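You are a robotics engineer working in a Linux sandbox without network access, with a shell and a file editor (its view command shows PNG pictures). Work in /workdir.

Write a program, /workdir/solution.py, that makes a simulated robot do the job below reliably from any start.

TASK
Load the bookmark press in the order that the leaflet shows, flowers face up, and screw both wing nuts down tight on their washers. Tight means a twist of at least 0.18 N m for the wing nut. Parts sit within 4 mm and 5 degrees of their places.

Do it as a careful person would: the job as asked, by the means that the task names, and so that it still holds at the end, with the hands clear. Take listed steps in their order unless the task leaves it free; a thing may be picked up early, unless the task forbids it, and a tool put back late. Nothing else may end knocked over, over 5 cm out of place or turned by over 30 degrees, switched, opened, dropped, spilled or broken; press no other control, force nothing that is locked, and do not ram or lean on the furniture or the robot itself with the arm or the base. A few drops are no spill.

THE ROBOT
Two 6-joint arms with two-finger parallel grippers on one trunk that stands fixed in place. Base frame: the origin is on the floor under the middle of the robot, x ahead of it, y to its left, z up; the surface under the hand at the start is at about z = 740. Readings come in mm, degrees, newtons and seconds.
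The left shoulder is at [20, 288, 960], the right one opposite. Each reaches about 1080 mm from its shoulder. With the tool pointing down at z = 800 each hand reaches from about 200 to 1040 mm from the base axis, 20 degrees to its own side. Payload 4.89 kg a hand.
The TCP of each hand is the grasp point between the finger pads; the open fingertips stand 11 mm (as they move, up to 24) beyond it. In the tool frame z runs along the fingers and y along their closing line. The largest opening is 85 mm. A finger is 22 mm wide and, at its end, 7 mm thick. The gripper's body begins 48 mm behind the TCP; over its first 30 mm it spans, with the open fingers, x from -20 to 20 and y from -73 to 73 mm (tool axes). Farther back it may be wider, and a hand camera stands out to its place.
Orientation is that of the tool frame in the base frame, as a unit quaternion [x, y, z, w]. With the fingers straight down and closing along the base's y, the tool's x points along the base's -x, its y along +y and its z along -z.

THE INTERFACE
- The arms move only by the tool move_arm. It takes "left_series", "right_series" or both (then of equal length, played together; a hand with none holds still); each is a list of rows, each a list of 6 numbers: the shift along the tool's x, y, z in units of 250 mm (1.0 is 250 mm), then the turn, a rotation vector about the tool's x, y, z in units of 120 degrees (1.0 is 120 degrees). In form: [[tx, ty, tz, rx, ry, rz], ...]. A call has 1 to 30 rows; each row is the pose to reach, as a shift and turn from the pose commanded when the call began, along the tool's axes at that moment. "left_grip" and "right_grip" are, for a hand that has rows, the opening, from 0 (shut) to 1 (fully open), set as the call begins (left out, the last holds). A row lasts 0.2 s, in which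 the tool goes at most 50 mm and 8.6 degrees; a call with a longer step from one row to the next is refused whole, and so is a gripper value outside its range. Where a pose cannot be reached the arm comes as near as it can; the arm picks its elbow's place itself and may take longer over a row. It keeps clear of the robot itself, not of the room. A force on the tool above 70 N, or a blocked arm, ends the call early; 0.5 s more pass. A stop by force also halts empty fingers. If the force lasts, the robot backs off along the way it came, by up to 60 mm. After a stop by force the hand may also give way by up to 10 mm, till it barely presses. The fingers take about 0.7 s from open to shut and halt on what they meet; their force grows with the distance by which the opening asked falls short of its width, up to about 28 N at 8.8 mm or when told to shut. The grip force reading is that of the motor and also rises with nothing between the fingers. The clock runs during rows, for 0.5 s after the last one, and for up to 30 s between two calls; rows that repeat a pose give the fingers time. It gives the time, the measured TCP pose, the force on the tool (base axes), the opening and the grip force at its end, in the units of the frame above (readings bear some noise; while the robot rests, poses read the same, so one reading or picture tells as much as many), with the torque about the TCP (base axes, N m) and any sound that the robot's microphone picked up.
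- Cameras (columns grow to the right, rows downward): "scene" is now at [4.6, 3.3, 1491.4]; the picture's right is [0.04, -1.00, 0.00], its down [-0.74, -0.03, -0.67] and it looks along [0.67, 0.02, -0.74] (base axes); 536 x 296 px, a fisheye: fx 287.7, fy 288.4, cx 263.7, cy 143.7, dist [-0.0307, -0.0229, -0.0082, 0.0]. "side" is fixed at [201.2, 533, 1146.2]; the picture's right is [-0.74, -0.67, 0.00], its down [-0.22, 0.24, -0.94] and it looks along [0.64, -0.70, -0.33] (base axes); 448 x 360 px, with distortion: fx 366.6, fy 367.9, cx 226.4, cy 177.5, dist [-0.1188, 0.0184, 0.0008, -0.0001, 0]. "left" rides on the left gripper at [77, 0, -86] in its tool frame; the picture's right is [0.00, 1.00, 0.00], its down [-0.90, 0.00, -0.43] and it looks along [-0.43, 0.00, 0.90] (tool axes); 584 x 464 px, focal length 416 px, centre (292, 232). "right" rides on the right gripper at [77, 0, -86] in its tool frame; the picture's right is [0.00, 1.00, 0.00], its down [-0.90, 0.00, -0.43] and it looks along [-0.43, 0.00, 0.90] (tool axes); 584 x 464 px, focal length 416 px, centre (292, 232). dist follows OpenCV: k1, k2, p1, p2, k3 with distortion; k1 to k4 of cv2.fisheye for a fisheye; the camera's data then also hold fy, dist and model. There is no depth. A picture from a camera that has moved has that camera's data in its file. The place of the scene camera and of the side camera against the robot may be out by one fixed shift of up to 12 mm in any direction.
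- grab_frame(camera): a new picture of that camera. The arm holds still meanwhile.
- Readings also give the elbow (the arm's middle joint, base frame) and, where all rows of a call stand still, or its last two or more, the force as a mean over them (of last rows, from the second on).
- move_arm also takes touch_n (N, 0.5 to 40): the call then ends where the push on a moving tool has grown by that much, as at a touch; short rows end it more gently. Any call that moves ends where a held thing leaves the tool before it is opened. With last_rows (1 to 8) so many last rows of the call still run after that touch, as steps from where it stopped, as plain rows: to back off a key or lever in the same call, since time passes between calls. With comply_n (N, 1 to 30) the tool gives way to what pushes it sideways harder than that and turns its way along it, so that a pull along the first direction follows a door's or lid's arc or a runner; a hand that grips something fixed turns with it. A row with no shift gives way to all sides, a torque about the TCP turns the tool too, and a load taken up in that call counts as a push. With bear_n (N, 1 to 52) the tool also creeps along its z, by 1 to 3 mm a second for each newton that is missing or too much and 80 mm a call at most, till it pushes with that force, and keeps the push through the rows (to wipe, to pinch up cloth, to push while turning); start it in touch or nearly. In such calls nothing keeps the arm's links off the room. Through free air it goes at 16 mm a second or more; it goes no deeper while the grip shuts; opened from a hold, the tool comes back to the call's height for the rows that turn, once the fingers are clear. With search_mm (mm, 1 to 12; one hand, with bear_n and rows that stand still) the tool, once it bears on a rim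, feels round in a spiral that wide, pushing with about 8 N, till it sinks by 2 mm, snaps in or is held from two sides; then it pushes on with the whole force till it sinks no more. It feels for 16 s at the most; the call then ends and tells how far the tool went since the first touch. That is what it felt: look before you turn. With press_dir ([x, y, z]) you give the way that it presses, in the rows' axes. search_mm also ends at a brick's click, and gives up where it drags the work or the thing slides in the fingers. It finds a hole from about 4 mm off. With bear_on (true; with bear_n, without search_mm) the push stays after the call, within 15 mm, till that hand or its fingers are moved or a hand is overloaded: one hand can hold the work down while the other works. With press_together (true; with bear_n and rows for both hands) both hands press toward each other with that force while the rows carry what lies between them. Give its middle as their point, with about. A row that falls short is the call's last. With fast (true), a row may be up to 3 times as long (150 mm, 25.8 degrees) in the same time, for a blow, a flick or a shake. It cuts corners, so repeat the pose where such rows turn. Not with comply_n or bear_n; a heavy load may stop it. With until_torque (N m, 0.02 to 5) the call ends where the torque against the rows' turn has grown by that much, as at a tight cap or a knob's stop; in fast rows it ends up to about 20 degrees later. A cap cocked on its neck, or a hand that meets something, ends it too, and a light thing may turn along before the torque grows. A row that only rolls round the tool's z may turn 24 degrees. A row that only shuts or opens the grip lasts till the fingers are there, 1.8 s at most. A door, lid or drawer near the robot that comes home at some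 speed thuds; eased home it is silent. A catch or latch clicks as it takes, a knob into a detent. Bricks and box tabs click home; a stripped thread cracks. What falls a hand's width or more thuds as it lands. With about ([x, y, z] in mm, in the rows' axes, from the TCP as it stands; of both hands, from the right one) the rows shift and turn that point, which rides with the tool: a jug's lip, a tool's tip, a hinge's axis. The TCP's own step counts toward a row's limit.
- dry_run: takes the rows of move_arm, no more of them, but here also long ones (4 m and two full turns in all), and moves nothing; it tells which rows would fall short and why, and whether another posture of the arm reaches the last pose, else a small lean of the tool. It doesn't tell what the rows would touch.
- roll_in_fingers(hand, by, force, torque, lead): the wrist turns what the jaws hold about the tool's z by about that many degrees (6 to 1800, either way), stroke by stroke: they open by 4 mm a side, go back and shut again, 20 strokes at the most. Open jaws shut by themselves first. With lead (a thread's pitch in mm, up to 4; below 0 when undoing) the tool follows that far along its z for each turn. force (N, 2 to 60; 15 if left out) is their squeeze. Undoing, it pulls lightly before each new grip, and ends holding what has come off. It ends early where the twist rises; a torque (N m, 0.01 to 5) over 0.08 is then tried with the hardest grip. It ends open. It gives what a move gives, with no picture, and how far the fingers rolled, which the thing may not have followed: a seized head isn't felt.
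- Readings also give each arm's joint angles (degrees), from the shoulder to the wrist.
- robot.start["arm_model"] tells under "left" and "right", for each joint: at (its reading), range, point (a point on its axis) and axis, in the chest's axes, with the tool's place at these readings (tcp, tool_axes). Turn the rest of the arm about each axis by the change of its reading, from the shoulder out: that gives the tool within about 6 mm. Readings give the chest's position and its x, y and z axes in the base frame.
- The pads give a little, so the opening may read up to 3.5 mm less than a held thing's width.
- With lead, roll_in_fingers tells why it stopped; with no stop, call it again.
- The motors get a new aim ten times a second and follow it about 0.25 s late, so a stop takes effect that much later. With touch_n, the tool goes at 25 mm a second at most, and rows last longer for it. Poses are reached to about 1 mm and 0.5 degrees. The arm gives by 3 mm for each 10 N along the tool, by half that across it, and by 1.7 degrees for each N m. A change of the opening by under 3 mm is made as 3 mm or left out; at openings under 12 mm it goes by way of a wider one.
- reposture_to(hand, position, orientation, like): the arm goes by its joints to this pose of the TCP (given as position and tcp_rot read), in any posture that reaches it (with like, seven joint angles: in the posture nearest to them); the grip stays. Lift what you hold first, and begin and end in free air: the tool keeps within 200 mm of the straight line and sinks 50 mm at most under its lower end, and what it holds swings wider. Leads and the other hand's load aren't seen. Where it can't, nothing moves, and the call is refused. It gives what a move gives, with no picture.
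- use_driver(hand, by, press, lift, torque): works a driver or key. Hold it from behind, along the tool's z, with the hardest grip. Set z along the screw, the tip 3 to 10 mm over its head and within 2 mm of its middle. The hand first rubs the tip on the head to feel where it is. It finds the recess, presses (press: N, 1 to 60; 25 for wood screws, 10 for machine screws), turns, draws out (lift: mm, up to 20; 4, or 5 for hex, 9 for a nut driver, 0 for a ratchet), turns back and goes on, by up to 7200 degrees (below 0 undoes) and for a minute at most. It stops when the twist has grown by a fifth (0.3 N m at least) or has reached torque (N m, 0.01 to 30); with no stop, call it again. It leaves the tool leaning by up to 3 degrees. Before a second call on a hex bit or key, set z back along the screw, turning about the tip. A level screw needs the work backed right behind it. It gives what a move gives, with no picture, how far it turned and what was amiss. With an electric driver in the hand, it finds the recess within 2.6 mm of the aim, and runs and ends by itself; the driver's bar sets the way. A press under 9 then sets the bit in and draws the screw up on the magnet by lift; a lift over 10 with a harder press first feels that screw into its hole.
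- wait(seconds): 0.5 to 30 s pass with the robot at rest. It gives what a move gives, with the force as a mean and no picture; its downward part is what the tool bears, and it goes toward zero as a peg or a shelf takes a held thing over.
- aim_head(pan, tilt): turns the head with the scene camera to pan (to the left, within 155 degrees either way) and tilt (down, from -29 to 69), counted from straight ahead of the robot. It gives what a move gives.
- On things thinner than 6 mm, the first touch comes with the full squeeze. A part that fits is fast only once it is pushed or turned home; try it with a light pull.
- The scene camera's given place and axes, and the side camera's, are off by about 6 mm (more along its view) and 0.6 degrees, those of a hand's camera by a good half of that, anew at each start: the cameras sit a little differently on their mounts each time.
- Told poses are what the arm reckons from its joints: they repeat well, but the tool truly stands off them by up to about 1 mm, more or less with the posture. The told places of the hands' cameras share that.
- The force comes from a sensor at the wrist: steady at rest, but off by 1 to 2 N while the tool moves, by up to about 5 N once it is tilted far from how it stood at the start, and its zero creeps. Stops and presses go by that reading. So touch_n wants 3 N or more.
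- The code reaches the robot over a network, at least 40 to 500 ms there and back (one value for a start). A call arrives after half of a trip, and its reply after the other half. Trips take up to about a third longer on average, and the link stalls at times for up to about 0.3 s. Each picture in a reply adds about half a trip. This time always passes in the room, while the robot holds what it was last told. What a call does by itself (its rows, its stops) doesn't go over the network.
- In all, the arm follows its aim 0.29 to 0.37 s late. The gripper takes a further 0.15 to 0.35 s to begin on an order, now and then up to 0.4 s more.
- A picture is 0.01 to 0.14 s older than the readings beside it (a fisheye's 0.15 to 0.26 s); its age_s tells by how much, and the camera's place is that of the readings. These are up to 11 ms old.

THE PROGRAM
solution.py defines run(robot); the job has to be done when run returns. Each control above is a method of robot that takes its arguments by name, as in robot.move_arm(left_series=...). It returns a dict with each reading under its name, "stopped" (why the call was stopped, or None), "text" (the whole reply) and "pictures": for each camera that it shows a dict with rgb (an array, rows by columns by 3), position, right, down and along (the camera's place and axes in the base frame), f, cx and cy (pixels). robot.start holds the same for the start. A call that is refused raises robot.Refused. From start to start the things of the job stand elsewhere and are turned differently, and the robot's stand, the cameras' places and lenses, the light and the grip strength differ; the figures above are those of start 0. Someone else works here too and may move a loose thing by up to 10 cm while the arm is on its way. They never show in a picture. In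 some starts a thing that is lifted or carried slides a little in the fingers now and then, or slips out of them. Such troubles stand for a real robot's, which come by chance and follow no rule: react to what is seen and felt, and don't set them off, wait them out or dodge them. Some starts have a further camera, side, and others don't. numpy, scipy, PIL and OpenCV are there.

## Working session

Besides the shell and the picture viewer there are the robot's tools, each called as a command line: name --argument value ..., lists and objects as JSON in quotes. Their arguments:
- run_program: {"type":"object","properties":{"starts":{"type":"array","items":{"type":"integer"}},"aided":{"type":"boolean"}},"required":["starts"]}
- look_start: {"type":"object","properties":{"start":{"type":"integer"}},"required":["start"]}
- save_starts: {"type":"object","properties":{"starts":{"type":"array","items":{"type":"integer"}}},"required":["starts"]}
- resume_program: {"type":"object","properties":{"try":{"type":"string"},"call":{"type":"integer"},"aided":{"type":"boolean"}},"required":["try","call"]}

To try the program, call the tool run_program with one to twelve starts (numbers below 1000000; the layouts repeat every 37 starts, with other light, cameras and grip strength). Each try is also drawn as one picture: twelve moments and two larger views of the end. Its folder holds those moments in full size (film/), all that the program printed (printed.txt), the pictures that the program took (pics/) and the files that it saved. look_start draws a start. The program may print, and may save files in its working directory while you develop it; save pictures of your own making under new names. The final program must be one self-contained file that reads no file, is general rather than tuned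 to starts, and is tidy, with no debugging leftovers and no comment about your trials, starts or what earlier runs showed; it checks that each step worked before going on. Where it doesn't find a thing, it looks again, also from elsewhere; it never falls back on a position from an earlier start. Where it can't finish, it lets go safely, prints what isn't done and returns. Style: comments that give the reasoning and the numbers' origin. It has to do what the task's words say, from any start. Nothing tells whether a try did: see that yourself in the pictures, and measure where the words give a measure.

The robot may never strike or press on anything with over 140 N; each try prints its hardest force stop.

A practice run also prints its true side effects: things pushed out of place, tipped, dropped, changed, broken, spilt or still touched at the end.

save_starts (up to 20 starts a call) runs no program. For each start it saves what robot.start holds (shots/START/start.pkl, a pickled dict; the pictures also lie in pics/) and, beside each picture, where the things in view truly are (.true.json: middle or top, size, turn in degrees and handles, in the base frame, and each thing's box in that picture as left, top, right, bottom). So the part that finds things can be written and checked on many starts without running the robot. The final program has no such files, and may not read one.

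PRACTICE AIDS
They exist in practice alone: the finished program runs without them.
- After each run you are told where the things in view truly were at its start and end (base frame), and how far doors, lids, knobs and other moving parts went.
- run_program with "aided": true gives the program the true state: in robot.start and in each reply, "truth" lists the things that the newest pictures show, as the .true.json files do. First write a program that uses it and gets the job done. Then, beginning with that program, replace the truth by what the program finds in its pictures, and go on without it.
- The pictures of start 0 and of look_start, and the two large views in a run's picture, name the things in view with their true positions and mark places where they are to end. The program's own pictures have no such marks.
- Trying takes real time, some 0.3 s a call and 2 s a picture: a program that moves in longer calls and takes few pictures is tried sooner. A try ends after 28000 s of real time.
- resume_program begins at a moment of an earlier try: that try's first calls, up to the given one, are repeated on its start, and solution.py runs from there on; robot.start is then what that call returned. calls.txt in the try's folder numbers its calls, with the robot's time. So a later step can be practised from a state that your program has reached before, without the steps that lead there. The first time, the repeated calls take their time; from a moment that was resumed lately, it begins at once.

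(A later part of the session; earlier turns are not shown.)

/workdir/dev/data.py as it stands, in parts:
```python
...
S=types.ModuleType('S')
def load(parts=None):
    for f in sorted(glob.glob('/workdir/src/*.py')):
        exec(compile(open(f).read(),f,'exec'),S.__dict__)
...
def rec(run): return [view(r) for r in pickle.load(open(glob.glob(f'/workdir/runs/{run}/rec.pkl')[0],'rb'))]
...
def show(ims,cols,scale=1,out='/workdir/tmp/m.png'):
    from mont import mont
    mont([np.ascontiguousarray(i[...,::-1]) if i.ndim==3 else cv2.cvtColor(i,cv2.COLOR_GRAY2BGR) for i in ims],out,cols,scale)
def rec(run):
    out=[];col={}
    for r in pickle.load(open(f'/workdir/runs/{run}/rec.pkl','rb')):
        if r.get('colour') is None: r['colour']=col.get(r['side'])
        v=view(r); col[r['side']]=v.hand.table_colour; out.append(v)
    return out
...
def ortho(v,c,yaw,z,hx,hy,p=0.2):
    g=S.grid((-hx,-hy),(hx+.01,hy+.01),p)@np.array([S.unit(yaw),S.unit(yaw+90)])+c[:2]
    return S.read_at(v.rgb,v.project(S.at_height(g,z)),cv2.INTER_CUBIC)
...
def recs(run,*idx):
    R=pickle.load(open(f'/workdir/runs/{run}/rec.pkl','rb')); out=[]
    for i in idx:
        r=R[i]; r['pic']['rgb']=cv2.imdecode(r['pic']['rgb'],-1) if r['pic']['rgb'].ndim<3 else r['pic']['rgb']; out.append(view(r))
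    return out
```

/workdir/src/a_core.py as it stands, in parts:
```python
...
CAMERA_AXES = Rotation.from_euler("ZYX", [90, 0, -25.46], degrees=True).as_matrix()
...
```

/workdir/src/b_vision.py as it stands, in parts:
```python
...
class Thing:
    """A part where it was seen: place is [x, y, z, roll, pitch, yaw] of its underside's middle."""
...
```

View /workdir/tmp/m.png

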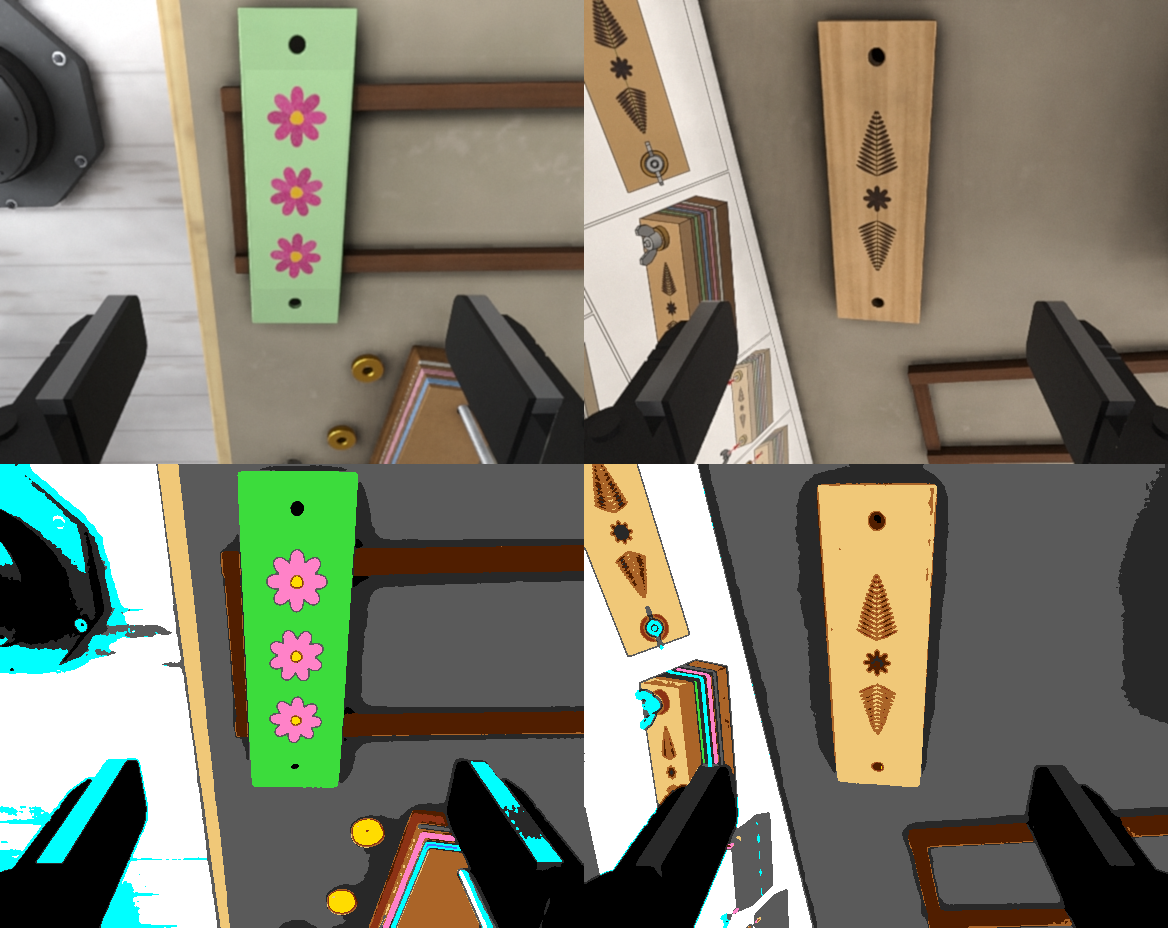

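```bash
cd /workdir; cat > tmp/v.py <<'E'
import sys; sys.path.insert(0,'/workdir/dev')
from data import *
for run in ('021_start7','021_start22','021_start1'):
    R=pickle.load(open(f'/workdir/runs/{run}/rec.pkl','rb'))
    D=[]
    for i,r in enumerate(R):
        p=r['pic']; told=np.column_stack([p['right'],p['down'],p['along']]); ax=S.Rotation.from_matrix(told).as_matrix()@S.CAMERA_AXES.T
        d=ax.T@(np.array(p['position'])-r['tcp'])-S.CAMERA_AT; D.append(d)
    D=np.array(D); print(run,np.median(D,0),D.std(0),[(i,R[i]['name'],D[i]) for i in np.where(np.abs(D).max(1)>0.3)[0]])
print({k:v for k,v in p.items() if k!='rgb'})
for v in recs('021_start7',43,46):
    print(v.position,[(t['centre'],t['yaw']) for t in v.truth if t['name']=='press base'],v.rec['press'][0])
a=recs('021_start7',43,46)
st=[S.Thing('base',v.rec['press'][0]) for v in a]
show([ortho(v,np.array([709,-272.5]),0,738.8+81,9,9,0.04) for v in a],2)
E
python tmp/v.py; grep ">> \(stud\|far\)" runs/021_start7/log.txt | head -30
```

```text
021_start7 [ 0.34 -0.57  0.1 ] [0.49 0.37 0.18] [(np.int64(0), 'look_around', array([ 0.17, -0.74, -0.03])), (np.int64(1), 'look_around', array([ 0.38, -0.98, -0.04])), (np.int64(2), 'look_around', array([ 0.37, -1.14, -0.08])), (np.int64(3), 'look_around', array([ 0.25, -0.92, -0.15])), (np.int64(4), 'calibrate', array([ 0.54, -1.01,  0.05])), (np.int64(5), 'calibrate', array([ 0.24, -0.89, -0.15])), (np.int64(6), 'calibrate', array([-0.03, -0.61, -0.19])), (np.int64(7), 'calibrate', array([-0.72, -0.64,  0.02])), (np.int64(8), 'calibrate', array([0.75, 0.22, 0.12])), (np.int64(9), 'calibrate', array([ 0.44,  0.73, -0.09])), (np.int64(10), 'look_around', array([ 0.05, -0.71,  0.04])), (np.int64(11), 'look_around', array([ 0.33, -0.7 ,  0.14])), (np.int64(12), 'look_around',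 array([ 0.2 , -0.78, -0.1 ])), (np.int64(13), 'look_around', array([ 0.18, -1.01,  0.29])), (np.int64(14), 'calibrate', array([-0.02, -0.96, -0.16])), (np.int64(15), 'calibrate', array([-0.02, -0.74,  0.27])), (np.int64(16), 'calibrate', array([-0.14, -0.91,  0.16])), (np.int64(17), 'calibrate', array([-0.65, -0.04,  0.19])), (np.int64(18), 'calibrate', array([ 0.65, -0.03, -0.04])), (np.int64(20), 'study_leaflet', array([ 0.02, -0.5 ,  0.07])), (np.int64(21), 'study_leaflet', array([-0.12, -0.59,  0.22])), (np.int64(22), 'look_at', array([ 0.43, -0.89, -0.01])), (np.int64(23), 'pick', array([ 0.17, -0.76,  0.18])), (np.int64(24), 'look_at', array([-0.4 , -0.7 ,  0.05])), (np.int64(25), 'pick', array([-0.29, -0.6 , -0.02])), (np.int64(26), 'look_around', array([ 0.09, -0.93, -0.48])), (np.int64(27), 'look_around', array([ 0.28, -0.92, -0.02])), (np.int64(28), 'look_around', array([ 0.33, -1.12,  0.08])), (np.int64(29), 'look_around', array([ 0.51, -0.86,  0.12])), (np.int64(30), 'look_around', array([ 0.08, -0.89,  0.24])), (np.int64(31), 'look_around', array([ 0.34, -0.69,  0.06])), (np.int64(32), 'look_around', array([ 0.32, -0.75, -0.04])), (np.int64(33), 'look_around', array([-0.  , -0.64,  0.31])), (np.int64(34), 'look_at', array([0.69, 0.09, 0.22])), (np.int64(35), 'pick', array([ 0.45, -0.18,  0.14])), (np.int64(36), 'look_at_press', array([ 0.92, -0.02,  0.21])), (np.int64(37), 'pick', array([ 0.47, -0.16,  0.31])), (np.int64(38), 'look_at_press', array([-1.05, -0.39,  0.05])), (np.int64(39), 'look_at', array([-0.6 , -0.69, -0.19])), (np.int64(40), 'pick', array([-0.83, -0.58, -0.12])), (np.int64(41), 'thread_slab', array([-0.9 , -0.52,  0.08])), (np.int64(42), 'thread_slab', array([-0.93, -0.8 , -0.1 ])), (np.int64(43), 'look_at_press', array([0.95, 0.21, 0.53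])), (np.int64(44), 'look_at', array([ 0.5 , -0.07,  0.15])), (np.int64(45), 'pick', array([ 0.36, -0.17,  0.32])), (np.int64(46), 'thread_slab', array([ 0.73, -0.3 ,  0.28])), (np.int64(47), 'look_around', array([ 0.33, -0.75, -0.11])), (np.int64(48), 'look_around', array([ 0.32, -1.2 , -0.03])), (np.int64(49), 'look_around', array([ 0.38, -1.2 ,  0.03])), (np.int64(50), 'look_around', array([ 0.38, -0.62, -0.04])), (np.int64(51), 'look_around', array([ 0.12, -0.84,  0.2 ])), (np.int64(52), 'look_around', array([ 0.23, -0.95,  0.06])), (np.int64(53), 'look_around', array([-0.26, -0.83, -0.07])), (np.int64(54), 'look_around', array([ 0.13, -0.9 ,  0.12])), (np.int64(55), 'look_around', array([ 0.46, -0.33,  0.11])), (np.int64(56), 'look_around', array([ 1.04, -0.06,  0.09])), (np.int64(57), 'look_around', array([ 1.01,  0.15, -0.09])), (np.int64(58), 'look_around', array([ 0.82, -0.12,  0.29])), (np.int64(59), 'look_around', array([ 0.42, -0.52,  0.28])), (np.int64(60), 'look_around', array([ 0.61, -0.42,  0.03])), (np.int64(61), 'look_around', array([ 0.56, -0.35,  0.25])), (np.int64(62), 'look_around', array([ 0.78, -0.4 ,  0.51])), (np.int64(63), 'look_at_press', array([ 0.51, -0.02,  0.43])), (np.int64(65), 'pick', array([ 0.41, -0.13,  0.25])), (np.int64(66), 'thread_slab', array([ 0.42, -0.21,  0.27])), (np.int64(67), 'thread_slab', array([ 0.44, -0.14, -0.01])), (np.int64(68), 'look_at_press', array([ 0.88, -0.23,  0.28])), (np.int64(69), 'look_at', array([ 0.4 , -0.09,  0.31])), (np.int64(70), 'pick', array([ 0.5 , -0.19,  0.21])), (np.int64(71), 'thread_slab', array([ 0.65, -0.21,  0.16])), (np.int64(72), 'thread_slab', array([0.46, 0.15, 0.11])), (np.int64(73), 'look_at_press', array([-0.43, -0.39, -0.14])), (np.int64(74), 'look_at', array([-0.73, -0.48, -0.21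])), (np.int64(75), 'pick', array([-0.83, -0.57, -0.01])), (np.int64(76), 'thread_slab', array([-0.65, -0.63,  0.03])), (np.int64(77), 'thread_slab', array([-0.87, -0.46, -0.08])), (np.int64(78), 'look_at_press', array([0.56, 0.02, 0.23])), (np.int64(79), 'look_at', array([0.62, 0.07, 0.2 ])), (np.int64(80), 'pick', array([ 0.39, -0.17,  0.26])), (np.int64(81), 'thread_slab', array([0.55, 0.24, 0.21])), (np.int64(82), 'thread_slab', array([ 0.76, -0.01,  0.12])), (np.int64(83), 'look_at_press', array([ 0.55, -0.1 ,  0.42])), (np.int64(84), 'look_at', array([ 0.56, -0.22, -0.04])), (np.int64(85), 'pick', array([0.6 , 0.21, 0.29])), (np.int64(86), 'thread_slab', array([0.7 , 0.14, 0.13])), (np.int64(87), 'thread_slab', array([ 0.68, -0.1 ,  0.41])), (np.int64(88), 'look_at_press', array([-0.73, -0.58, -0.12])), (np.int64(89), 'look_at', array([-0.64, -0.56,  0.07])), (np.int64(90), 'pick', array([-0.66, -0.66, -0.35])), (np.int64(91), 'thread_slab', array([-0.6 , -0.58,  0.33])), (np.int64(92), 'thread_slab', array([-0.67, -0.39,  0.05])), (np.int64(93), 'look_at_press', array([-0.84, -0.59, -0.09])), (np.int64(94), 'look_at', array([-0.85, -0.58,  0.09])), (np.int64(95), 'look_at_press', array([-1.12, -0.58, -0.09])), (np.int64(96), 'look_at', array([-0.46, -0.5 , -0.04])), (np.int64(97), 'pick', array([-1.02, -0.57,  0.17])), (np.int64(98), 'thread_slab', array([-0.87, -0.81, -0.19])), (np.int64(99), 'thread_slab', array([-0.87, -0.36, -0.28])), (np.int64(100), 'look_at_press', array([ 0.92, -0.15,  0.47])), (np.int64(101), 'look_at', array([ 0.96, -0.18,  0.33])), (np.int64(102), 'pick', array([ 0.38, -0.2 , -0.06])), (np.int64(103), 'thread_slab', array([ 0.54, -0.31,  0.35])), (np.int64(104), 'thread_slab', array([ 0.42, -0.06,  0.23])), (np.int64(105), 'look_at_press',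 array([ 0.87, -0.04,  0.16])), (np.int64(106), 'look_at', array([ 0.35, -0.91, -0.26])), (np.int64(107), 'pick', array([ 0.27, -0.91,  0.2 ])), (np.int64(108), 'start_on_stud', array([ 0.08, -0.87,  0.52])), (np.int64(109), 'look_at_press', array([-0.89, -0.23, -0.06])), (np.int64(110), 'look_at', array([ 0.34, -0.85,  0.15])), (np.int64(111), 'pick', array([ 0.2 , -1.08,  0.08])), (np.int64(112), 'look_around', array([ 0.09, -0.61,  0.18])), (np.int64(113), 'look_around', array([ 0.45, -0.85,  0.03])), (np.int64(114), 'look_around', array([ 0.32, -0.95,  0.06])), (np.int64(115), 'look_around', array([ 0.17, -0.8 , -0.23])), (np.int64(116), 'look_around', array([ 0.3 , -0.89,  0.24])), (np.int64(117), 'look_around', array([-0.06, -0.51,  0.37])), (np.int64(118), 'look_around', array([-0.28, -0.9 ,  0.03])), (np.int64(119), 'look_around', array([ 0.08, -0.87,  0.2 ])), (np.int64(120), 'look_around', array([ 0.86,  0.05, -0.11])), (np.int64(121), 'look_around', array([ 0.77,  0.09, -0.03])), (np.int64(122), 'look_around', array([ 0.88, -0.18,  0.04])), (np.int64(123), 'look_around', array([ 0.72, -0.1 ,  0.19])), (np.int64(124), 'look_around', array([ 0.87, -0.36,  0.12])), (np.int64(125), 'look_around', array([ 0.71, -0.55,  0.12])), (np.int64(126), 'look_around', array([0.49, 0.04, 0.44])), (np.int64(127), 'look_around', array([ 0.85, -0.23, -0.14])), (np.int64(128), 'look_at_press', array([-0.82, -0.27,  0.1 ])), (np.int64(129), 'look_at', array([ 0.15, -0.7 ,  0.22])), (np.int64(130), 'pick', array([-0.25, -0.72, -0.06])), (np.int64(131), 'look_around', array([ 0.02, -0.73,  0.1 ])), (np.int64(132), 'look_around', array([ 0.73, -1.27, -0.13])), (np.int64(133), 'look_around', array([ 0.39, -0.93, -0.08])), (np.int64(134), 'look_around', array([ 0.11, -0.76,  0.12])), (np.int64(135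), 'look_around', array([ 0.08, -0.95, -0.05])), (np.int64(136), 'look_around', array([ 0.24, -0.86,  0.14])), (np.int64(137), 'look_around', array([ 0.13, -0.7 ,  0.04])), (np.int64(138), 'look_around', array([ 0.16, -0.74,  0.05])), (np.int64(140), 'look_around', array([ 0.42, -0.73, -0.07])), (np.int64(141), 'look_around', array([ 0.25, -0.91,  0.24])), (np.int64(142), 'look_around', array([ 0.58, -0.64, -0.1 ])), (np.int64(143), 'look_around', array([ 0.39, -0.91,  0.08])), (np.int64(144), 'look_around', array([-0.05, -0.68, -0.13])), (np.int64(145), 'look_around', array([-0.03, -0.82,  0.21])), (np.int64(146), 'look_around', array([ 0.18, -0.73,  0.3 ])), (np.int64(147), 'look_around', array([ 0.38, -0.83,  0.2 ])), (np.int64(148), 'look_around', array([ 0.58, -0.32, -0.08])), (np.int64(149), 'look_around', array([0.85, 0.02, 0.18])), (np.int64(150), 'look_around', array([ 0.68, -0.04,  0.25])), (np.int64(151), 'look_around', array([0.72, 0.01, 0.04])), (np.int64(152), 'look_around', array([ 0.68, -0.51,  0.33])), (np.int64(153), 'look_around', array([ 0.77, -0.3 ,  0.34])), (np.int64(154), 'look_around', array([ 0.51, -0.61,  0.21])), (np.int64(155), 'look_around', array([ 1.  , -0.12,  0.11])), (np.int64(156), 'look_at_press', array([-0.64, -0.35, -0.02])), (np.int64(157), 'look_at', array([ 0.12, -0.6 ,  0.1 ])), (np.int64(158), 'pick', array([ 0.14, -0.71,  0.01])), (np.int64(159), 'look_around', array([ 0.37, -0.78,  0.1 ])), (np.int64(160), 'look_around', array([ 0.5 , -1.17, -0.1 ])), (np.int64(161), 'look_around', array([ 0.18, -1.  ,  0.03])), (np.int64(162), 'look_around', array([ 0.19, -0.91, -0.14])), (np.int64(163), 'look_around', array([-0.21, -0.71,  0.28])), (np.int64(164), 'look_around', array([-0.02, -1.02,  0.41])), (np.int64(165), 'look_around',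 array([ 0.24, -0.47,  0.48])), (np.int64(166), 'look_around', array([ 0.13, -0.57, -0.07])), (np.int64(167), 'look_around', array([ 0.37, -0.23,  0.11])), (np.int64(168), 'look_around', array([0.88, 0.  , 0.21])), (np.int64(169), 'look_around', array([ 0.98, -0.23,  0.12])), (np.int64(170), 'look_around', array([ 0.65, -0.07,  0.04])), (np.int64(171), 'look_around', array([ 0.72, -0.02,  0.2 ])), (np.int64(172), 'look_around', array([ 0.71, -0.29,  0.26])), (np.int64(173), 'look_around', array([ 0.66, -0.06,  0.33])), (np.int64(174), 'look_around', array([ 0.5 , -0.11,  0.21])), (np.int64(175), 'look_at_press', array([-0.38, -0.15,  0.11])), (np.int64(176), 'look_at', array([ 0.14, -0.84,  0.09])), (np.int64(177), 'pick', array([ 0.03, -0.82,  0.29])), (np.int64(178), 'look_around', array([ 0.41, -0.91, -0.07])), (np.int64(179), 'look_around', array([ 0.33, -1.05, -0.17])), (np.int64(180), 'look_around', array([ 0.48, -0.79,  0.1 ])), (np.int64(181), 'look_around', array([ 0.3 , -1.15, -0.32])), (np.int64(182), 'look_around', array([ 0.22, -1.02,  0.09])), (np.int64(183), 'look_around', array([-0.08, -1.  ,  0.15])), (np.int64(184), 'look_around', array([ 0.06, -0.65,  0.37])), (np.int64(185), 'look_around', array([-0.03, -0.74,  0.27])), (np.int64(186), 'look_around', array([0.56, 0.1 , 0.06])), (np.int64(187), 'look_around', array([ 0.9 , -0.03,  0.12])), (np.int64(188), 'look_around', array([ 0.7 , -0.08, -0.06])), (np.int64(189), 'look_around', array([ 0.73, -0.05,  0.12])), (np.int64(190), 'look_around', array([ 0.79, -0.43,  0.38])), (np.int64(191), 'look_around', array([ 0.45, -0.39,  0.25])), (np.int64(192), 'look_around', array([ 0.16, -0.6 ,  0.2 ])), (np.int64(193), 'look_around', array([ 0.7 , -0.53,  0.14])), (np.int64(194), 'look_at_press', array([-0.8 , -0.17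,  0.11])), (np.int64(195), 'look_at', array([ 0.2 , -0.72,  0.48])), (np.int64(196), 'pick', array([-0.15, -0.63, -0.05])), (np.int64(197), 'look_around', array([ 0.29, -0.91,  0.11])), (np.int64(198), 'look_around', array([ 0.34, -0.96,  0.08])), (np.int64(199), 'look_around', array([ 0.47, -0.85, -0.  ])), (np.int64(200), 'look_around', array([ 0.28, -1.01, -0.42])), (np.int64(201), 'look_around', array([-0.02, -0.43,  0.05])), (np.int64(202), 'look_around', array([-0.07, -0.89,  0.26])), (np.int64(203), 'look_around', array([ 0.02, -0.77,  0.23])), (np.int64(204), 'look_around', array([ 0.22, -0.74,  0.23])), (np.int64(205), 'look_around', array([ 0.74,  0.03, -0.03])), (np.int64(206), 'look_around', array([0.96, 0.05, 0.3 ])), (np.int64(207), 'look_around', array([ 0.83, -0.14,  0.08])), (np.int64(208), 'look_around', array([ 0.98, -0.18,  0.35])), (np.int64(209), 'look_around', array([ 0.82, -0.18, -0.21])), (np.int64(210), 'look_around', array([ 0.61, -0.32,  0.13])), (np.int64(211), 'look_around', array([ 0.52, -0.37,  0.31])), (np.int64(212), 'look_around', array([ 0.54, -0.18,  0.11])), (np.int64(213), 'look_at_press', array([-0.59, -0.51,  0.28])), (np.int64(214), 'look_at', array([ 0.16, -0.65,  0.08])), (np.int64(215), 'pick', array([ 0.25, -0.78,  0.11])), (np.int64(216), 'look_around', array([ 0.54, -0.88,  0.23])), (np.int64(217), 'look_around', array([ 0.15, -1.07,  0.07])), (np.int64(218), 'look_around', array([ 0.36, -1.1 ,  0.09])), (np.int64(219), 'look_around', array([ 0.31, -0.86, -0.09])), (np.int64(220), 'look_around', array([-0.06, -0.81,  0.04])), (np.int64(221), 'look_around', array([ 0.22, -0.66,  0.13])), (np.int64(222), 'look_around', array([ 0.12, -0.37,  0.12])), (np.int64(223), 'look_around', array([ 0.04, -0.51,  0.23])), (np.int64(224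), 'look_around', array([ 0.69, -0.37, -0.04])), (np.int64(225), 'look_around', array([ 0.89, -0.22, -0.02])), (np.int64(226), 'look_around', array([ 0.66, -0.18,  0.05])), (np.int64(227), 'look_around', array([ 0.81,  0.01, -0.01])), (np.int64(228), 'look_around', array([ 0.78, -0.24,  0.21])), (np.int64(229), 'look_around', array([ 0.45, -0.18,  0.2 ])), (np.int64(230), 'look_around', array([ 0.38, -0.39,  0.26])), (np.int64(231), 'look_around', array([ 0.58, -0.38, -0.16]))]
021_start22 [-0.42  0.31  0.09] [0.56 0.6  0.23] [(np.int64(0), 'look_around', array([-0.73,  0.32, -0.03])), (np.int64(1), 'look_around', array([-0.91,  0.26,  0.3 ])), (np.int64(2), 'look_around', array([-0.77,  0.34,  0.2 ])), (np.int64(3), 'look_around', array([-1.07,  0.58, -0.08])), (np.int64(4), 'calibrate', array([-1.14,  0.42,  0.07])), (np.int64(5), 'calibrate', array([-0.85,  0.3 ,  0.07])), (np.int64(6), 'calibrate', array([-0.84,  0.4 , -0.13])), (np.int64(7), 'calibrate', array([ 0.4 ,  0.69, -0.22])), (np.int64(8), 'calibrate', array([-0.66, -0.74, -0.17])), (np.int64(9), 'calibrate', array([ 0.22, -1.03,  0.04])), (np.int64(10), 'look_around', array([-0.51, -0.01,  0.69])), (np.int64(11), 'look_around', array([-0.61,  0.62,  0.18])), (np.int64(12), 'look_around', array([-0.73,  0.56, -0.01])), (np.int64(13), 'look_around', array([-0.58,  0.43,  0.39])), (np.int64(14), 'calibrate', array([-0.54,  0.33,  0.27])), (np.int64(15), 'calibrate', array([-0.53,  0.52,  0.28])), (np.int64(16), 'calibrate', array([-0.52,  0.3 ,  0.19])), (np.int64(17), 'calibrate', array([0.44, 0.53, 0.1 ])), (np.int64(18), 'calibrate', array([-0.41, -0.48,  0.25])), (np.int64(20), 'study_leaflet', array([-0.18,  0.75,  0.69])), (np.int64(21), 'look_at', array([0.44, 0.54, 0.14])), (np.int64(22), 'pick', array([0.21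, 0.88, 0.22])), (np.int64(23), 'look_at_press', array([0.38, 0.42, 0.26])), (np.int64(24), 'pick', array([0.2 , 0.56, 0.25])), (np.int64(25), 'look_at_press', array([ 0.69,  0.58, -0.37])), (np.int64(26), 'look_at', array([ 0.43,  0.67, -0.19])), (np.int64(27), 'pick', array([ 0.28,  0.76, -0.13])), (np.int64(28), 'thread_slab', array([ 0.66,  0.74, -0.24])), (np.int64(29), 'thread_slab', array([ 0.39,  0.87, -0.34])), (np.int64(30), 'look_at_press', array([-0.67, -0.61,  0.24])), (np.int64(31), 'look_at', array([-0.29, -0.36,  0.15])), (np.int64(32), 'pick', array([-0.42, -0.48,  0.11])), (np.int64(33), 'thread_slab', array([-0.46, -0.55,  0.28])), (np.int64(34), 'thread_slab', array([-0.61, -0.49,  0.36])), (np.int64(35), 'look_at_press', array([-0.5 , -0.51,  0.29])), (np.int64(36), 'look_at', array([-0.62, -0.51,  0.07])), (np.int64(37), 'pick', array([-0.44, -0.52, -0.04])), (np.int64(38), 'thread_slab', array([-0.67, -0.64,  0.11])), (np.int64(39), 'thread_slab', array([-0.61, -0.72,  0.28])), (np.int64(40), 'look_at_press', array([0.49, 0.71, 0.13])), (np.int64(41), 'look_at', array([0.49, 1.08, 0.08])), (np.int64(42), 'pick', array([ 0.08,  0.96, -0.53])), (np.int64(43), 'thread_slab', array([ 0.4 ,  0.87, -0.26])), (np.int64(44), 'thread_slab', array([ 0.49,  0.85, -0.12])), (np.int64(45), 'look_at_press', array([-0.57, -0.44,  0.03])), (np.int64(46), 'look_at', array([-0.59, -0.66,  0.26])), (np.int64(47), 'pick', array([-0.31, -0.57,  0.34])), (np.int64(48), 'thread_slab', array([-0.58, -0.29,  0.14])), (np.int64(49), 'thread_slab', array([-0.79, -0.68,  0.28])), (np.int64(50), 'look_at_press', array([-0.6 , -0.57,  0.16])), (np.int64(51), 'look_at', array([-0.36, -0.53,  0.24])), (np.int64(52), 'look_at_press', array([-0.32, -0.46,  0.13])), (np.int64(53), 'look_at',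 array([-0.46, -0.62,  0.16])), (np.int64(54), 'pick', array([-0.52, -0.67,  0.37])), (np.int64(55), 'thread_slab', array([-0.61, -0.33,  0.23])), (np.int64(56), 'thread_slab', array([-0.81, -0.22,  0.21])), (np.int64(57), 'look_at_press', array([ 0.56,  0.82, -0.46])), (np.int64(58), 'look_at', array([ 0.36,  0.67, -0.05])), (np.int64(59), 'look_around', array([-0.85,  0.37, -0.16])), (np.int64(60), 'look_around', array([-0.85,  0.47, -0.04])), (np.int64(61), 'look_around', array([-1.07,  0.52, -0.06])), (np.int64(62), 'look_around', array([-0.94,  0.54, -0.06])), (np.int64(63), 'look_around', array([-0.57,  0.35,  0.36])), (np.int64(64), 'look_around', array([-0.31,  0.35,  0.35])), (np.int64(65), 'look_around', array([-0.62,  0.52,  0.12])), (np.int64(66), 'look_around', array([-0.61,  0.7 ,  0.09])), (np.int64(67), 'look_at_press', array([ 0.51,  0.88, -0.41])), (np.int64(68), 'look_at', array([ 0.11,  0.88, -0.14])), (np.int64(69), 'pick', array([0.27, 0.8 , 0.03])), (np.int64(70), 'thread_slab', array([ 0.87,  0.76, -0.11])), (np.int64(71), 'thread_slab', array([0.27, 0.82, 0.09])), (np.int64(72), 'look_at_press', array([ 0.56,  0.67, -0.32])), (np.int64(73), 'look_at', array([ 0.18,  0.83, -0.45])), (np.int64(74), 'look_at_press', array([ 0.34,  0.99, -0.19])), (np.int64(75), 'look_at', array([ 0.48,  0.97, -0.23])), (np.int64(76), 'pick', array([ 0.09,  1.09, -0.22])), (np.int64(77), 'thread_slab', array([ 0.49,  0.94, -0.26])), (np.int64(78), 'thread_slab', array([ 0.38,  0.83, -0.16])), (np.int64(79), 'look_at_press', array([-0.7 , -0.05, -0.09])), (np.int64(80), 'look_at', array([-0.47, -0.64,  0.53])), (np.int64(81), 'look_around', array([-0.83,  0.12, -0.15])), (np.int64(82), 'look_around', array([-1.  ,  0.34,  0.11])), (np.int64(83), 'look_around', array([-0.83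,  0.23,  0.07])), (np.int64(84), 'look_around', array([-0.99,  0.03, -0.39])), (np.int64(85), 'look_around', array([-0.62,  0.45,  0.26])), (np.int64(86), 'look_around', array([-0.13,  0.64,  0.24])), (np.int64(87), 'look_around', array([-0.65,  0.35,  0.15])), (np.int64(88), 'look_around', array([-0.53,  0.39,  0.26])), (np.int64(89), 'look_at_press', array([-0.48, -0.31,  0.1 ])), (np.int64(90), 'look_at', array([-0.45, -0.05,  0.16])), (np.int64(91), 'look_at_press', array([-0.49, -0.28,  0.17])), (np.int64(92), 'look_at', array([-0.57, -0.42,  0.15])), (np.int64(93), 'pick', array([-0.79, -0.49,  0.24])), (np.int64(94), 'thread_slab', array([-0.57, -0.46,  0.37])), (np.int64(95), 'thread_slab', array([-0.69, -0.5 ,  0.37])), (np.int64(96), 'look_at_press', array([-0.5 , -0.52,  0.07])), (np.int64(97), 'look_at', array([-0.61,  0.59,  0.29])), (np.int64(98), 'pick', array([-0.48,  0.78,  0.04])), (np.int64(99), 'start_on_stud', array([-0.42,  0.52,  0.3 ])), (np.int64(100), 'look_at_press', array([ 0.68,  0.48, -0.11])), (np.int64(101), 'look_at', array([-0.6 ,  0.63, -0.02])), (np.int64(102), 'pick', array([-0.69,  0.58,  0.1 ])), (np.int64(103), 'start_on_stud', array([-0.39,  0.52,  0.2 ])), (np.int64(104), 'look_at_press', array([-0.67, -0.45, -0.05])), (np.int64(105), 'look_at', array([0.42, 0.28, 0.21])), (np.int64(106), 'pick', array([ 0.2 ,  0.81, -0.07])), (np.int64(107), 'start_on_stud', array([-0.16, -0.52,  0.13])), (np.int64(108), 'look_at_press', array([-0.42, -0.24,  0.21])), (np.int64(109), 'tighten', array([-0.33,  0.37,  0.74])), (np.int64(110), 'look_at_press', array([0.58, 0.4 , 0.05])), (np.int64(111), 'look_at', array([-0.83,  0.14,  0.07])), (np.int64(112), 'pick', array([-0.71,  0.19,  0.31])), (np.int64(113), 'start_on_stud', array([-0.84, -0.8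 ,  0.1 ])), (np.int64(114), 'look_at_press', array([ 0.66,  0.83, -0.09])), (np.int64(115), 'tighten', array([ 0.74, -0.61, -0.13])), (np.int64(116), 'look_around', array([ 0.51, -0.84, -0.02])), (np.int64(117), 'look_around', array([ 0.5 , -0.85, -0.12])), (np.int64(118), 'look_around', array([ 0.56, -0.73, -0.02])), (np.int64(119), 'look_around', array([ 0.62, -0.66, -0.  ])), (np.int64(120), 'look_around', array([-0.42, -0.  , -0.24])), (np.int64(121), 'look_around', array([-0.43,  0.2 , -0.15])), (np.int64(122), 'look_around', array([-0.64,  0.39,  0.14])), (np.int64(123), 'look_around', array([-0.53,  0.61,  0.05])), (np.int64(124), 'look_around', array([ 0.8 , -0.66, -0.21])), (np.int64(125), 'look_around', array([ 0.88, -0.73, -0.21])), (np.int64(126), 'look_around', array([ 0.79, -0.69, -0.21])), (np.int64(127), 'look_around', array([ 0.62, -1.  ,  0.19])), (np.int64(128), 'look_around', array([-0.52,  0.36,  0.22])), (np.int64(129), 'look_around', array([-0.45,  0.56,  0.39])), (np.int64(130), 'look_around', array([-0.5 ,  0.4 , -0.09])), (np.int64(131), 'look_around', array([-0.36,  0.55,  0.18])), (np.int64(132), 'look_around', array([ 0.69, -0.5 ,  0.21])), (np.int64(133), 'look_around', array([ 0.58, -0.61, -0.15])), (np.int64(134), 'look_around', array([ 0.3 , -0.48,  0.03])), (np.int64(135), 'look_around', array([ 0.54, -0.58, -0.06])), (np.int64(136), 'look_around', array([-0.44,  0.53, -0.45])), (np.int64(137), 'look_around', array([-0.54,  0.54,  0.06])), (np.int64(138), 'look_around', array([-0.82,  0.31,  0.27])), (np.int64(139), 'look_around', array([-0.45,  0.3 , -0.06])), (np.int64(140), 'look_around', array([ 0.45, -0.69, -0.08])), (np.int64(141), 'look_around', array([ 0.51, -0.81, -0.05])), (np.int64(142), 'look_around', array([ 0.57, -0.93, -0.03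])), (np.int64(143), 'look_around', array([ 0.43, -1.01, -0.23])), (np.int64(145), 'look_around', array([-0.14,  0.54,  0.35])), (np.int64(146), 'look_around', array([-0.37,  0.43,  0.33])), (np.int64(147), 'look_around', array([-0.45,  0.41,  0.44])), (np.int64(148), 'look_around', array([ 0.56, -0.6 , -0.28])), (np.int64(149), 'look_around', array([ 0.97, -0.6 , -0.13])), (np.int64(150), 'look_around', array([ 0.98, -0.59, -0.12])), (np.int64(151), 'look_around', array([ 0.4 , -0.51,  0.23])), (np.int64(152), 'look_around', array([-0.58,  0.44,  0.11])), (np.int64(153), 'look_around', array([-0.62,  0.66,  0.17])), (np.int64(154), 'look_around', array([-0.28,  0.8 ,  0.41])), (np.int64(155), 'look_around', array([-0.7 ,  0.4 ,  0.38])), (np.int64(156), 'look_around', array([ 0.36, -0.47, -0.46])), (np.int64(157), 'look_around', array([ 0.68, -0.86,  0.08])), (np.int64(158), 'look_around', array([ 0.63, -1.03, -0.06])), (np.int64(159), 'look_around', array([ 0.64, -0.81, -0.08])), (np.int64(160), 'look_around', array([-0.66,  0.22,  0.11])), (np.int64(161), 'look_around', array([-0.41,  0.77,  0.37])), (np.int64(162), 'look_around', array([-0.5 ,  0.6 ,  0.38])), (np.int64(163), 'look_around', array([-0.7 ,  0.63,  0.08])), (np.int64(164), 'look_around', array([ 0.77, -0.74, -0.11])), (np.int64(165), 'look_around', array([ 0.74, -0.95,  0.08])), (np.int64(166), 'look_around', array([ 0.7 , -0.82,  0.07])), (np.int64(167), 'look_around', array([ 0.63, -0.77, -0.02])), (np.int64(168), 'look_around', array([-0.35,  0.22, -0.05])), (np.int64(169), 'look_around', array([-0.38,  0.43,  0.12])), (np.int64(170), 'look_around', array([-0.4 ,  0.8 ,  0.32])), (np.int64(171), 'look_around', array([-0.7 ,  0.59,  0.22]))]
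< truncated 1930 characters >)), (np.int64(32), 'thread_slab', array([ 0.87, -0.13,  0.14])), (np.int64(33), 'look_at_press', array([0.78, 0.05, 0.3 ])), (np.int64(34), 'look_at', array([0.63, 0.09, 0.08])), (np.int64(35), 'pick', array([ 0.73, -0.15,  0.06])), (np.int64(36), 'thread_slab', array([0.66, 0.21, 0.27])), (np.int64(37), 'thread_slab', array([0.67, 0.24, 0.5 ])), (np.int64(38), 'look_at_press', array([-0.78, -0.42,  0.05])), (np.int64(39), 'look_at', array([-0.85, -0.49, -0.06])), (np.int64(40), 'pick', array([-0.85, -0.41, -0.16])), (np.int64(41), 'thread_slab', array([-0.81, -0.33, -0.33])), (np.int64(42), 'thread_slab', array([-0.95, -0.46, -0.08])), (np.int64(43), 'look_at_press', array([0.9 , 0.19, 0.17])), (np.int64(44), 'look_at', array([ 1.06, -0.09,  0.29])), (np.int64(45), 'pick', array([ 0.61, -0.36,  0.19])), (np.int64(46), 'thread_slab', array([0.66, 0.1 , 0.12])), (np.int64(47), 'thread_slab', array([0.79, 0.35, 0.23])), (np.int64(48), 'look_at_press', array([1.06, 0.41, 0.33])), (np.int64(49), 'look_at', array([ 0.94,  0.08, -0.07])), (np.int64(50), 'pick', array([ 0.83, -0.33,  0.35])), (np.int64(51), 'thread_slab', array([0.78, 0.3 , 0.56])), (np.int64(52), 'thread_slab', array([ 0.84,  0.23, -0.02])), (np.int64(53), 'look_at_press', array([-1.09, -0.12, -0.07])), (np.int64(54), 'look_at', array([-1.28, -0.48,  0.04])), (np.int64(55), 'pick', array([-0.96, -0.7 , -0.05])), (np.int64(56), 'thread_slab', array([-1.1 , -0.56, -0.19])), (np.int64(57), 'thread_slab', array([-0.99, -0.41, -0.18])), (np.int64(58), 'look_at_press', array([-1.12, -0.12, -0.29])), (np.int64(59), 'look_at', array([-0.96, -0.44, -0.19])), (np.int64(60), 'look_at_press', array([-1.17, -0.56, -0.16])), (np.int64(61), 'look_at', array([-1.14, -0.59,  0.17])), (np.int64(62),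 'pick', array([-1.17, -0.56, -0.06])), (np.int64(63), 'thread_slab', array([-1.13, -0.22, -0.15])), (np.int64(64), 'thread_slab', array([-0.58, -0.92, -0.42])), (np.int64(65), 'look_at_press', array([1.03, 0.12, 0.24])), (np.int64(66), 'look_at', array([ 0.99,  0.2 , -0.06])), (np.int64(67), 'look_at_press', array([0.74, 0.23, 0.14])), (np.int64(68), 'look_at', array([ 0.93,  0.36, -0.  ])), (np.int64(69), 'pick', array([ 0.64,  0.26, -0.09])), (np.int64(70), 'thread_slab', array([ 0.82,  0.14, -0.07])), (np.int64(71), 'thread_slab', array([0.61, 0.35, 0.37])), (np.int64(72), 'look_at_press', array([0.85, 0.29, 0.19])), (np.int64(73), 'look_at', array([ 0.34, -0.68,  0.06])), (np.int64(74), 'pick', array([ 0.28, -0.91,  0.26])), (np.int64(75), 'start_on_stud', array([ 0.39, -0.75,  0.02])), (np.int64(76), 'look_at_press', array([-0.91, -0.18, -0.1 ])), (np.int64(77), 'look_at', array([ 0.05, -0.81, -0.15])), (np.int64(78), 'pick', array([ 0.23, -0.7 , -0.16])), (np.int64(79), 'start_on_stud', array([ 0.14, -0.65,  0.29])), (np.int64(80), 'look_at_press', array([0.79, 0.46, 0.27])), (np.int64(81), 'look_at', array([ 0.57, -0.13,  0.14])), (np.int64(82), 'pick', array([ 1.09, -0.4 ,  0.25])), (np.int64(83), 'start_on_stud', array([0.48, 0.25, 0.17])), (np.int64(84), 'start_on_stud', array([0.62, 0.41, 0.26])), (np.int64(85), 'look_at_press', array([0.75, 0.24, 0.48])), (np.int64(86), 'tighten', array([ 0.08, -0.8 ,  0.18])), (np.int64(87), 'look_at_press', array([-0.8 , -0.36,  0.12])), (np.int64(88), 'look_at', array([ 1.  , -0.17,  0.4 ])), (np.int64(89), 'pick', array([0.85, 0.21, 0.06])), (np.int64(90), 'start_on_stud', array([0.88, 0.55, 0.02])), (np.int64(91), 'look_at_press', array([-0.89, -0.34,  0.02])), (np.int64(92), 'tighten', array([-0.2 ,  1.18, -0.43]))]
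{'position': array([ 830.7, -127.1,  918.2]), 'right': array([-0.41, -0.9 , -0.17]), 'down': array([-0.84,  0.3 ,  0.46]), 'along': array([-0.36,  0.33, -0.87]), 'f': 415.5, 'cx': 292.0, 'cy': 232.0, 'age_s': 0.024}
[ 709.53 -272.11  956.26] [([709.0, -200.0, 781.0], -90.0)] [ 709.05 -199.94  740.2     0.      0.     90.09]
[ 706.82 -276.83  928.5 ] [([709.0, -200.0, 781.0], -90.0)] [ 708.65 -199.54  738.8     0.      0.     90.3 ]
   >> stud [0.  0.6] [0.03 0.49] [1.  0.7] 1.09
   >> far [ 0.16 -0.63  0.    0.    0.    0.  ] [1. 1. 1.] [1.  1.  0.8]
   >> stud [-0.2  0.2] [0.03 0.3 ] [1.  0.6] 1.11
   >> far [ 0.13 -0.51  0.    0.    0.    0.  ] [1. 1. 1.] [0.94 1.   0.75]
   >> stud [ 0.  -0.2] [-0.09 -0.14] [1.  0.9] 1.15
   >> stud [0.4 0.4] [0.42 0.41] [0.75 0.35] 0.96
   >> far [-0.31 -0.74  0.    0.    0.    0.  ] [1. 1. 1.] [0.81 1.   0.65]
   >> stud [-1.4 -0.6] [-1.34 -0.62] [0.86 0.85] 0.99
   >> stud [0.2 0.2] [0.11 0.34] [0.86 0.4 ] 0.89
   >> far [ 0.01 -0.44  0.    0.    0.    0.  ] [1. 1. 1.] [0.94 1.   0.85]
   >> stud [-0.8  0. ] [-0.69 -0.12] [0.89 0.85] 0.95
   >> stud [-0.6  0. ] [-0.5   0.09] [1.   0.75] 1.12
   >> far [ 0.51 -0.68  0.    0.    0.    0.  ] [1. 1. 1.] [1.  1.  0.9]
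   >> stud [ 0.  -0.2] [ 0.05 -0.09] [1.  0.9] 1.09
   >> stud [0.  0.2] [0.06 0.25] [0.89 0.55] 1.05
   >> far [-0.13 -0.33  0.    0.    0.    0.  ] [1. 1. 1.] [0.94 0.94 0.9 ]
   >> stud [0.  0.4] [0.09 0.41] [1.   0.85] 1.2
   >> stud [-0.2  0. ] [-0.15 -0.04] [1.   0.85] 1.12
   >> far [ 0.41 -0.46  0.    0.    0.    0.  ] [1. 1. 1.] [1.   1.   0.85]
   >> stud [0. 0.] [ 0.1  -0.03] [0.75 0.75] 1.16
   >> stud [-0.6  0. ] [-0.59  0.11] [0.79 0.7 ] 1.02
   >> far [ 0.16 -0.59  0.    0.    0.    0.  ] [1. 1. 1.] [1.  1.  0.8]
   >> stud [ 0.  -0.2] [ 0.13 -0.16] [1.   0.85] 1.16
   >> stud [-0.4  0.2] [-0.45  0.13] [1.  0.9] 1.11
   >> far [-0.01 -0.38  0.    0.    0.    0.  ] [1. 1. 1.] [0.94 1.   0.85]
   >> stud [-0.2  0.2] [-0.16  0.08] [0.89 0.95] 1.17
   >> stud [-0.6  0.8] [-0.56  0.84] [1.   0.85] 1.1
   >> far [ 0.71 -0.8   0.    0.    0.    0.  ] [1. 1. 1.] [0.94 1.   0.8 ]
   >> stud [-0.6  0.6] [-0.55  0.59] [0.86 0.85] 1.15
   >> far [ 0.71 -0.4   0.    0.    0.    0.  ] [1. 1. 1.] [0.94 1.   0.7 ]
```

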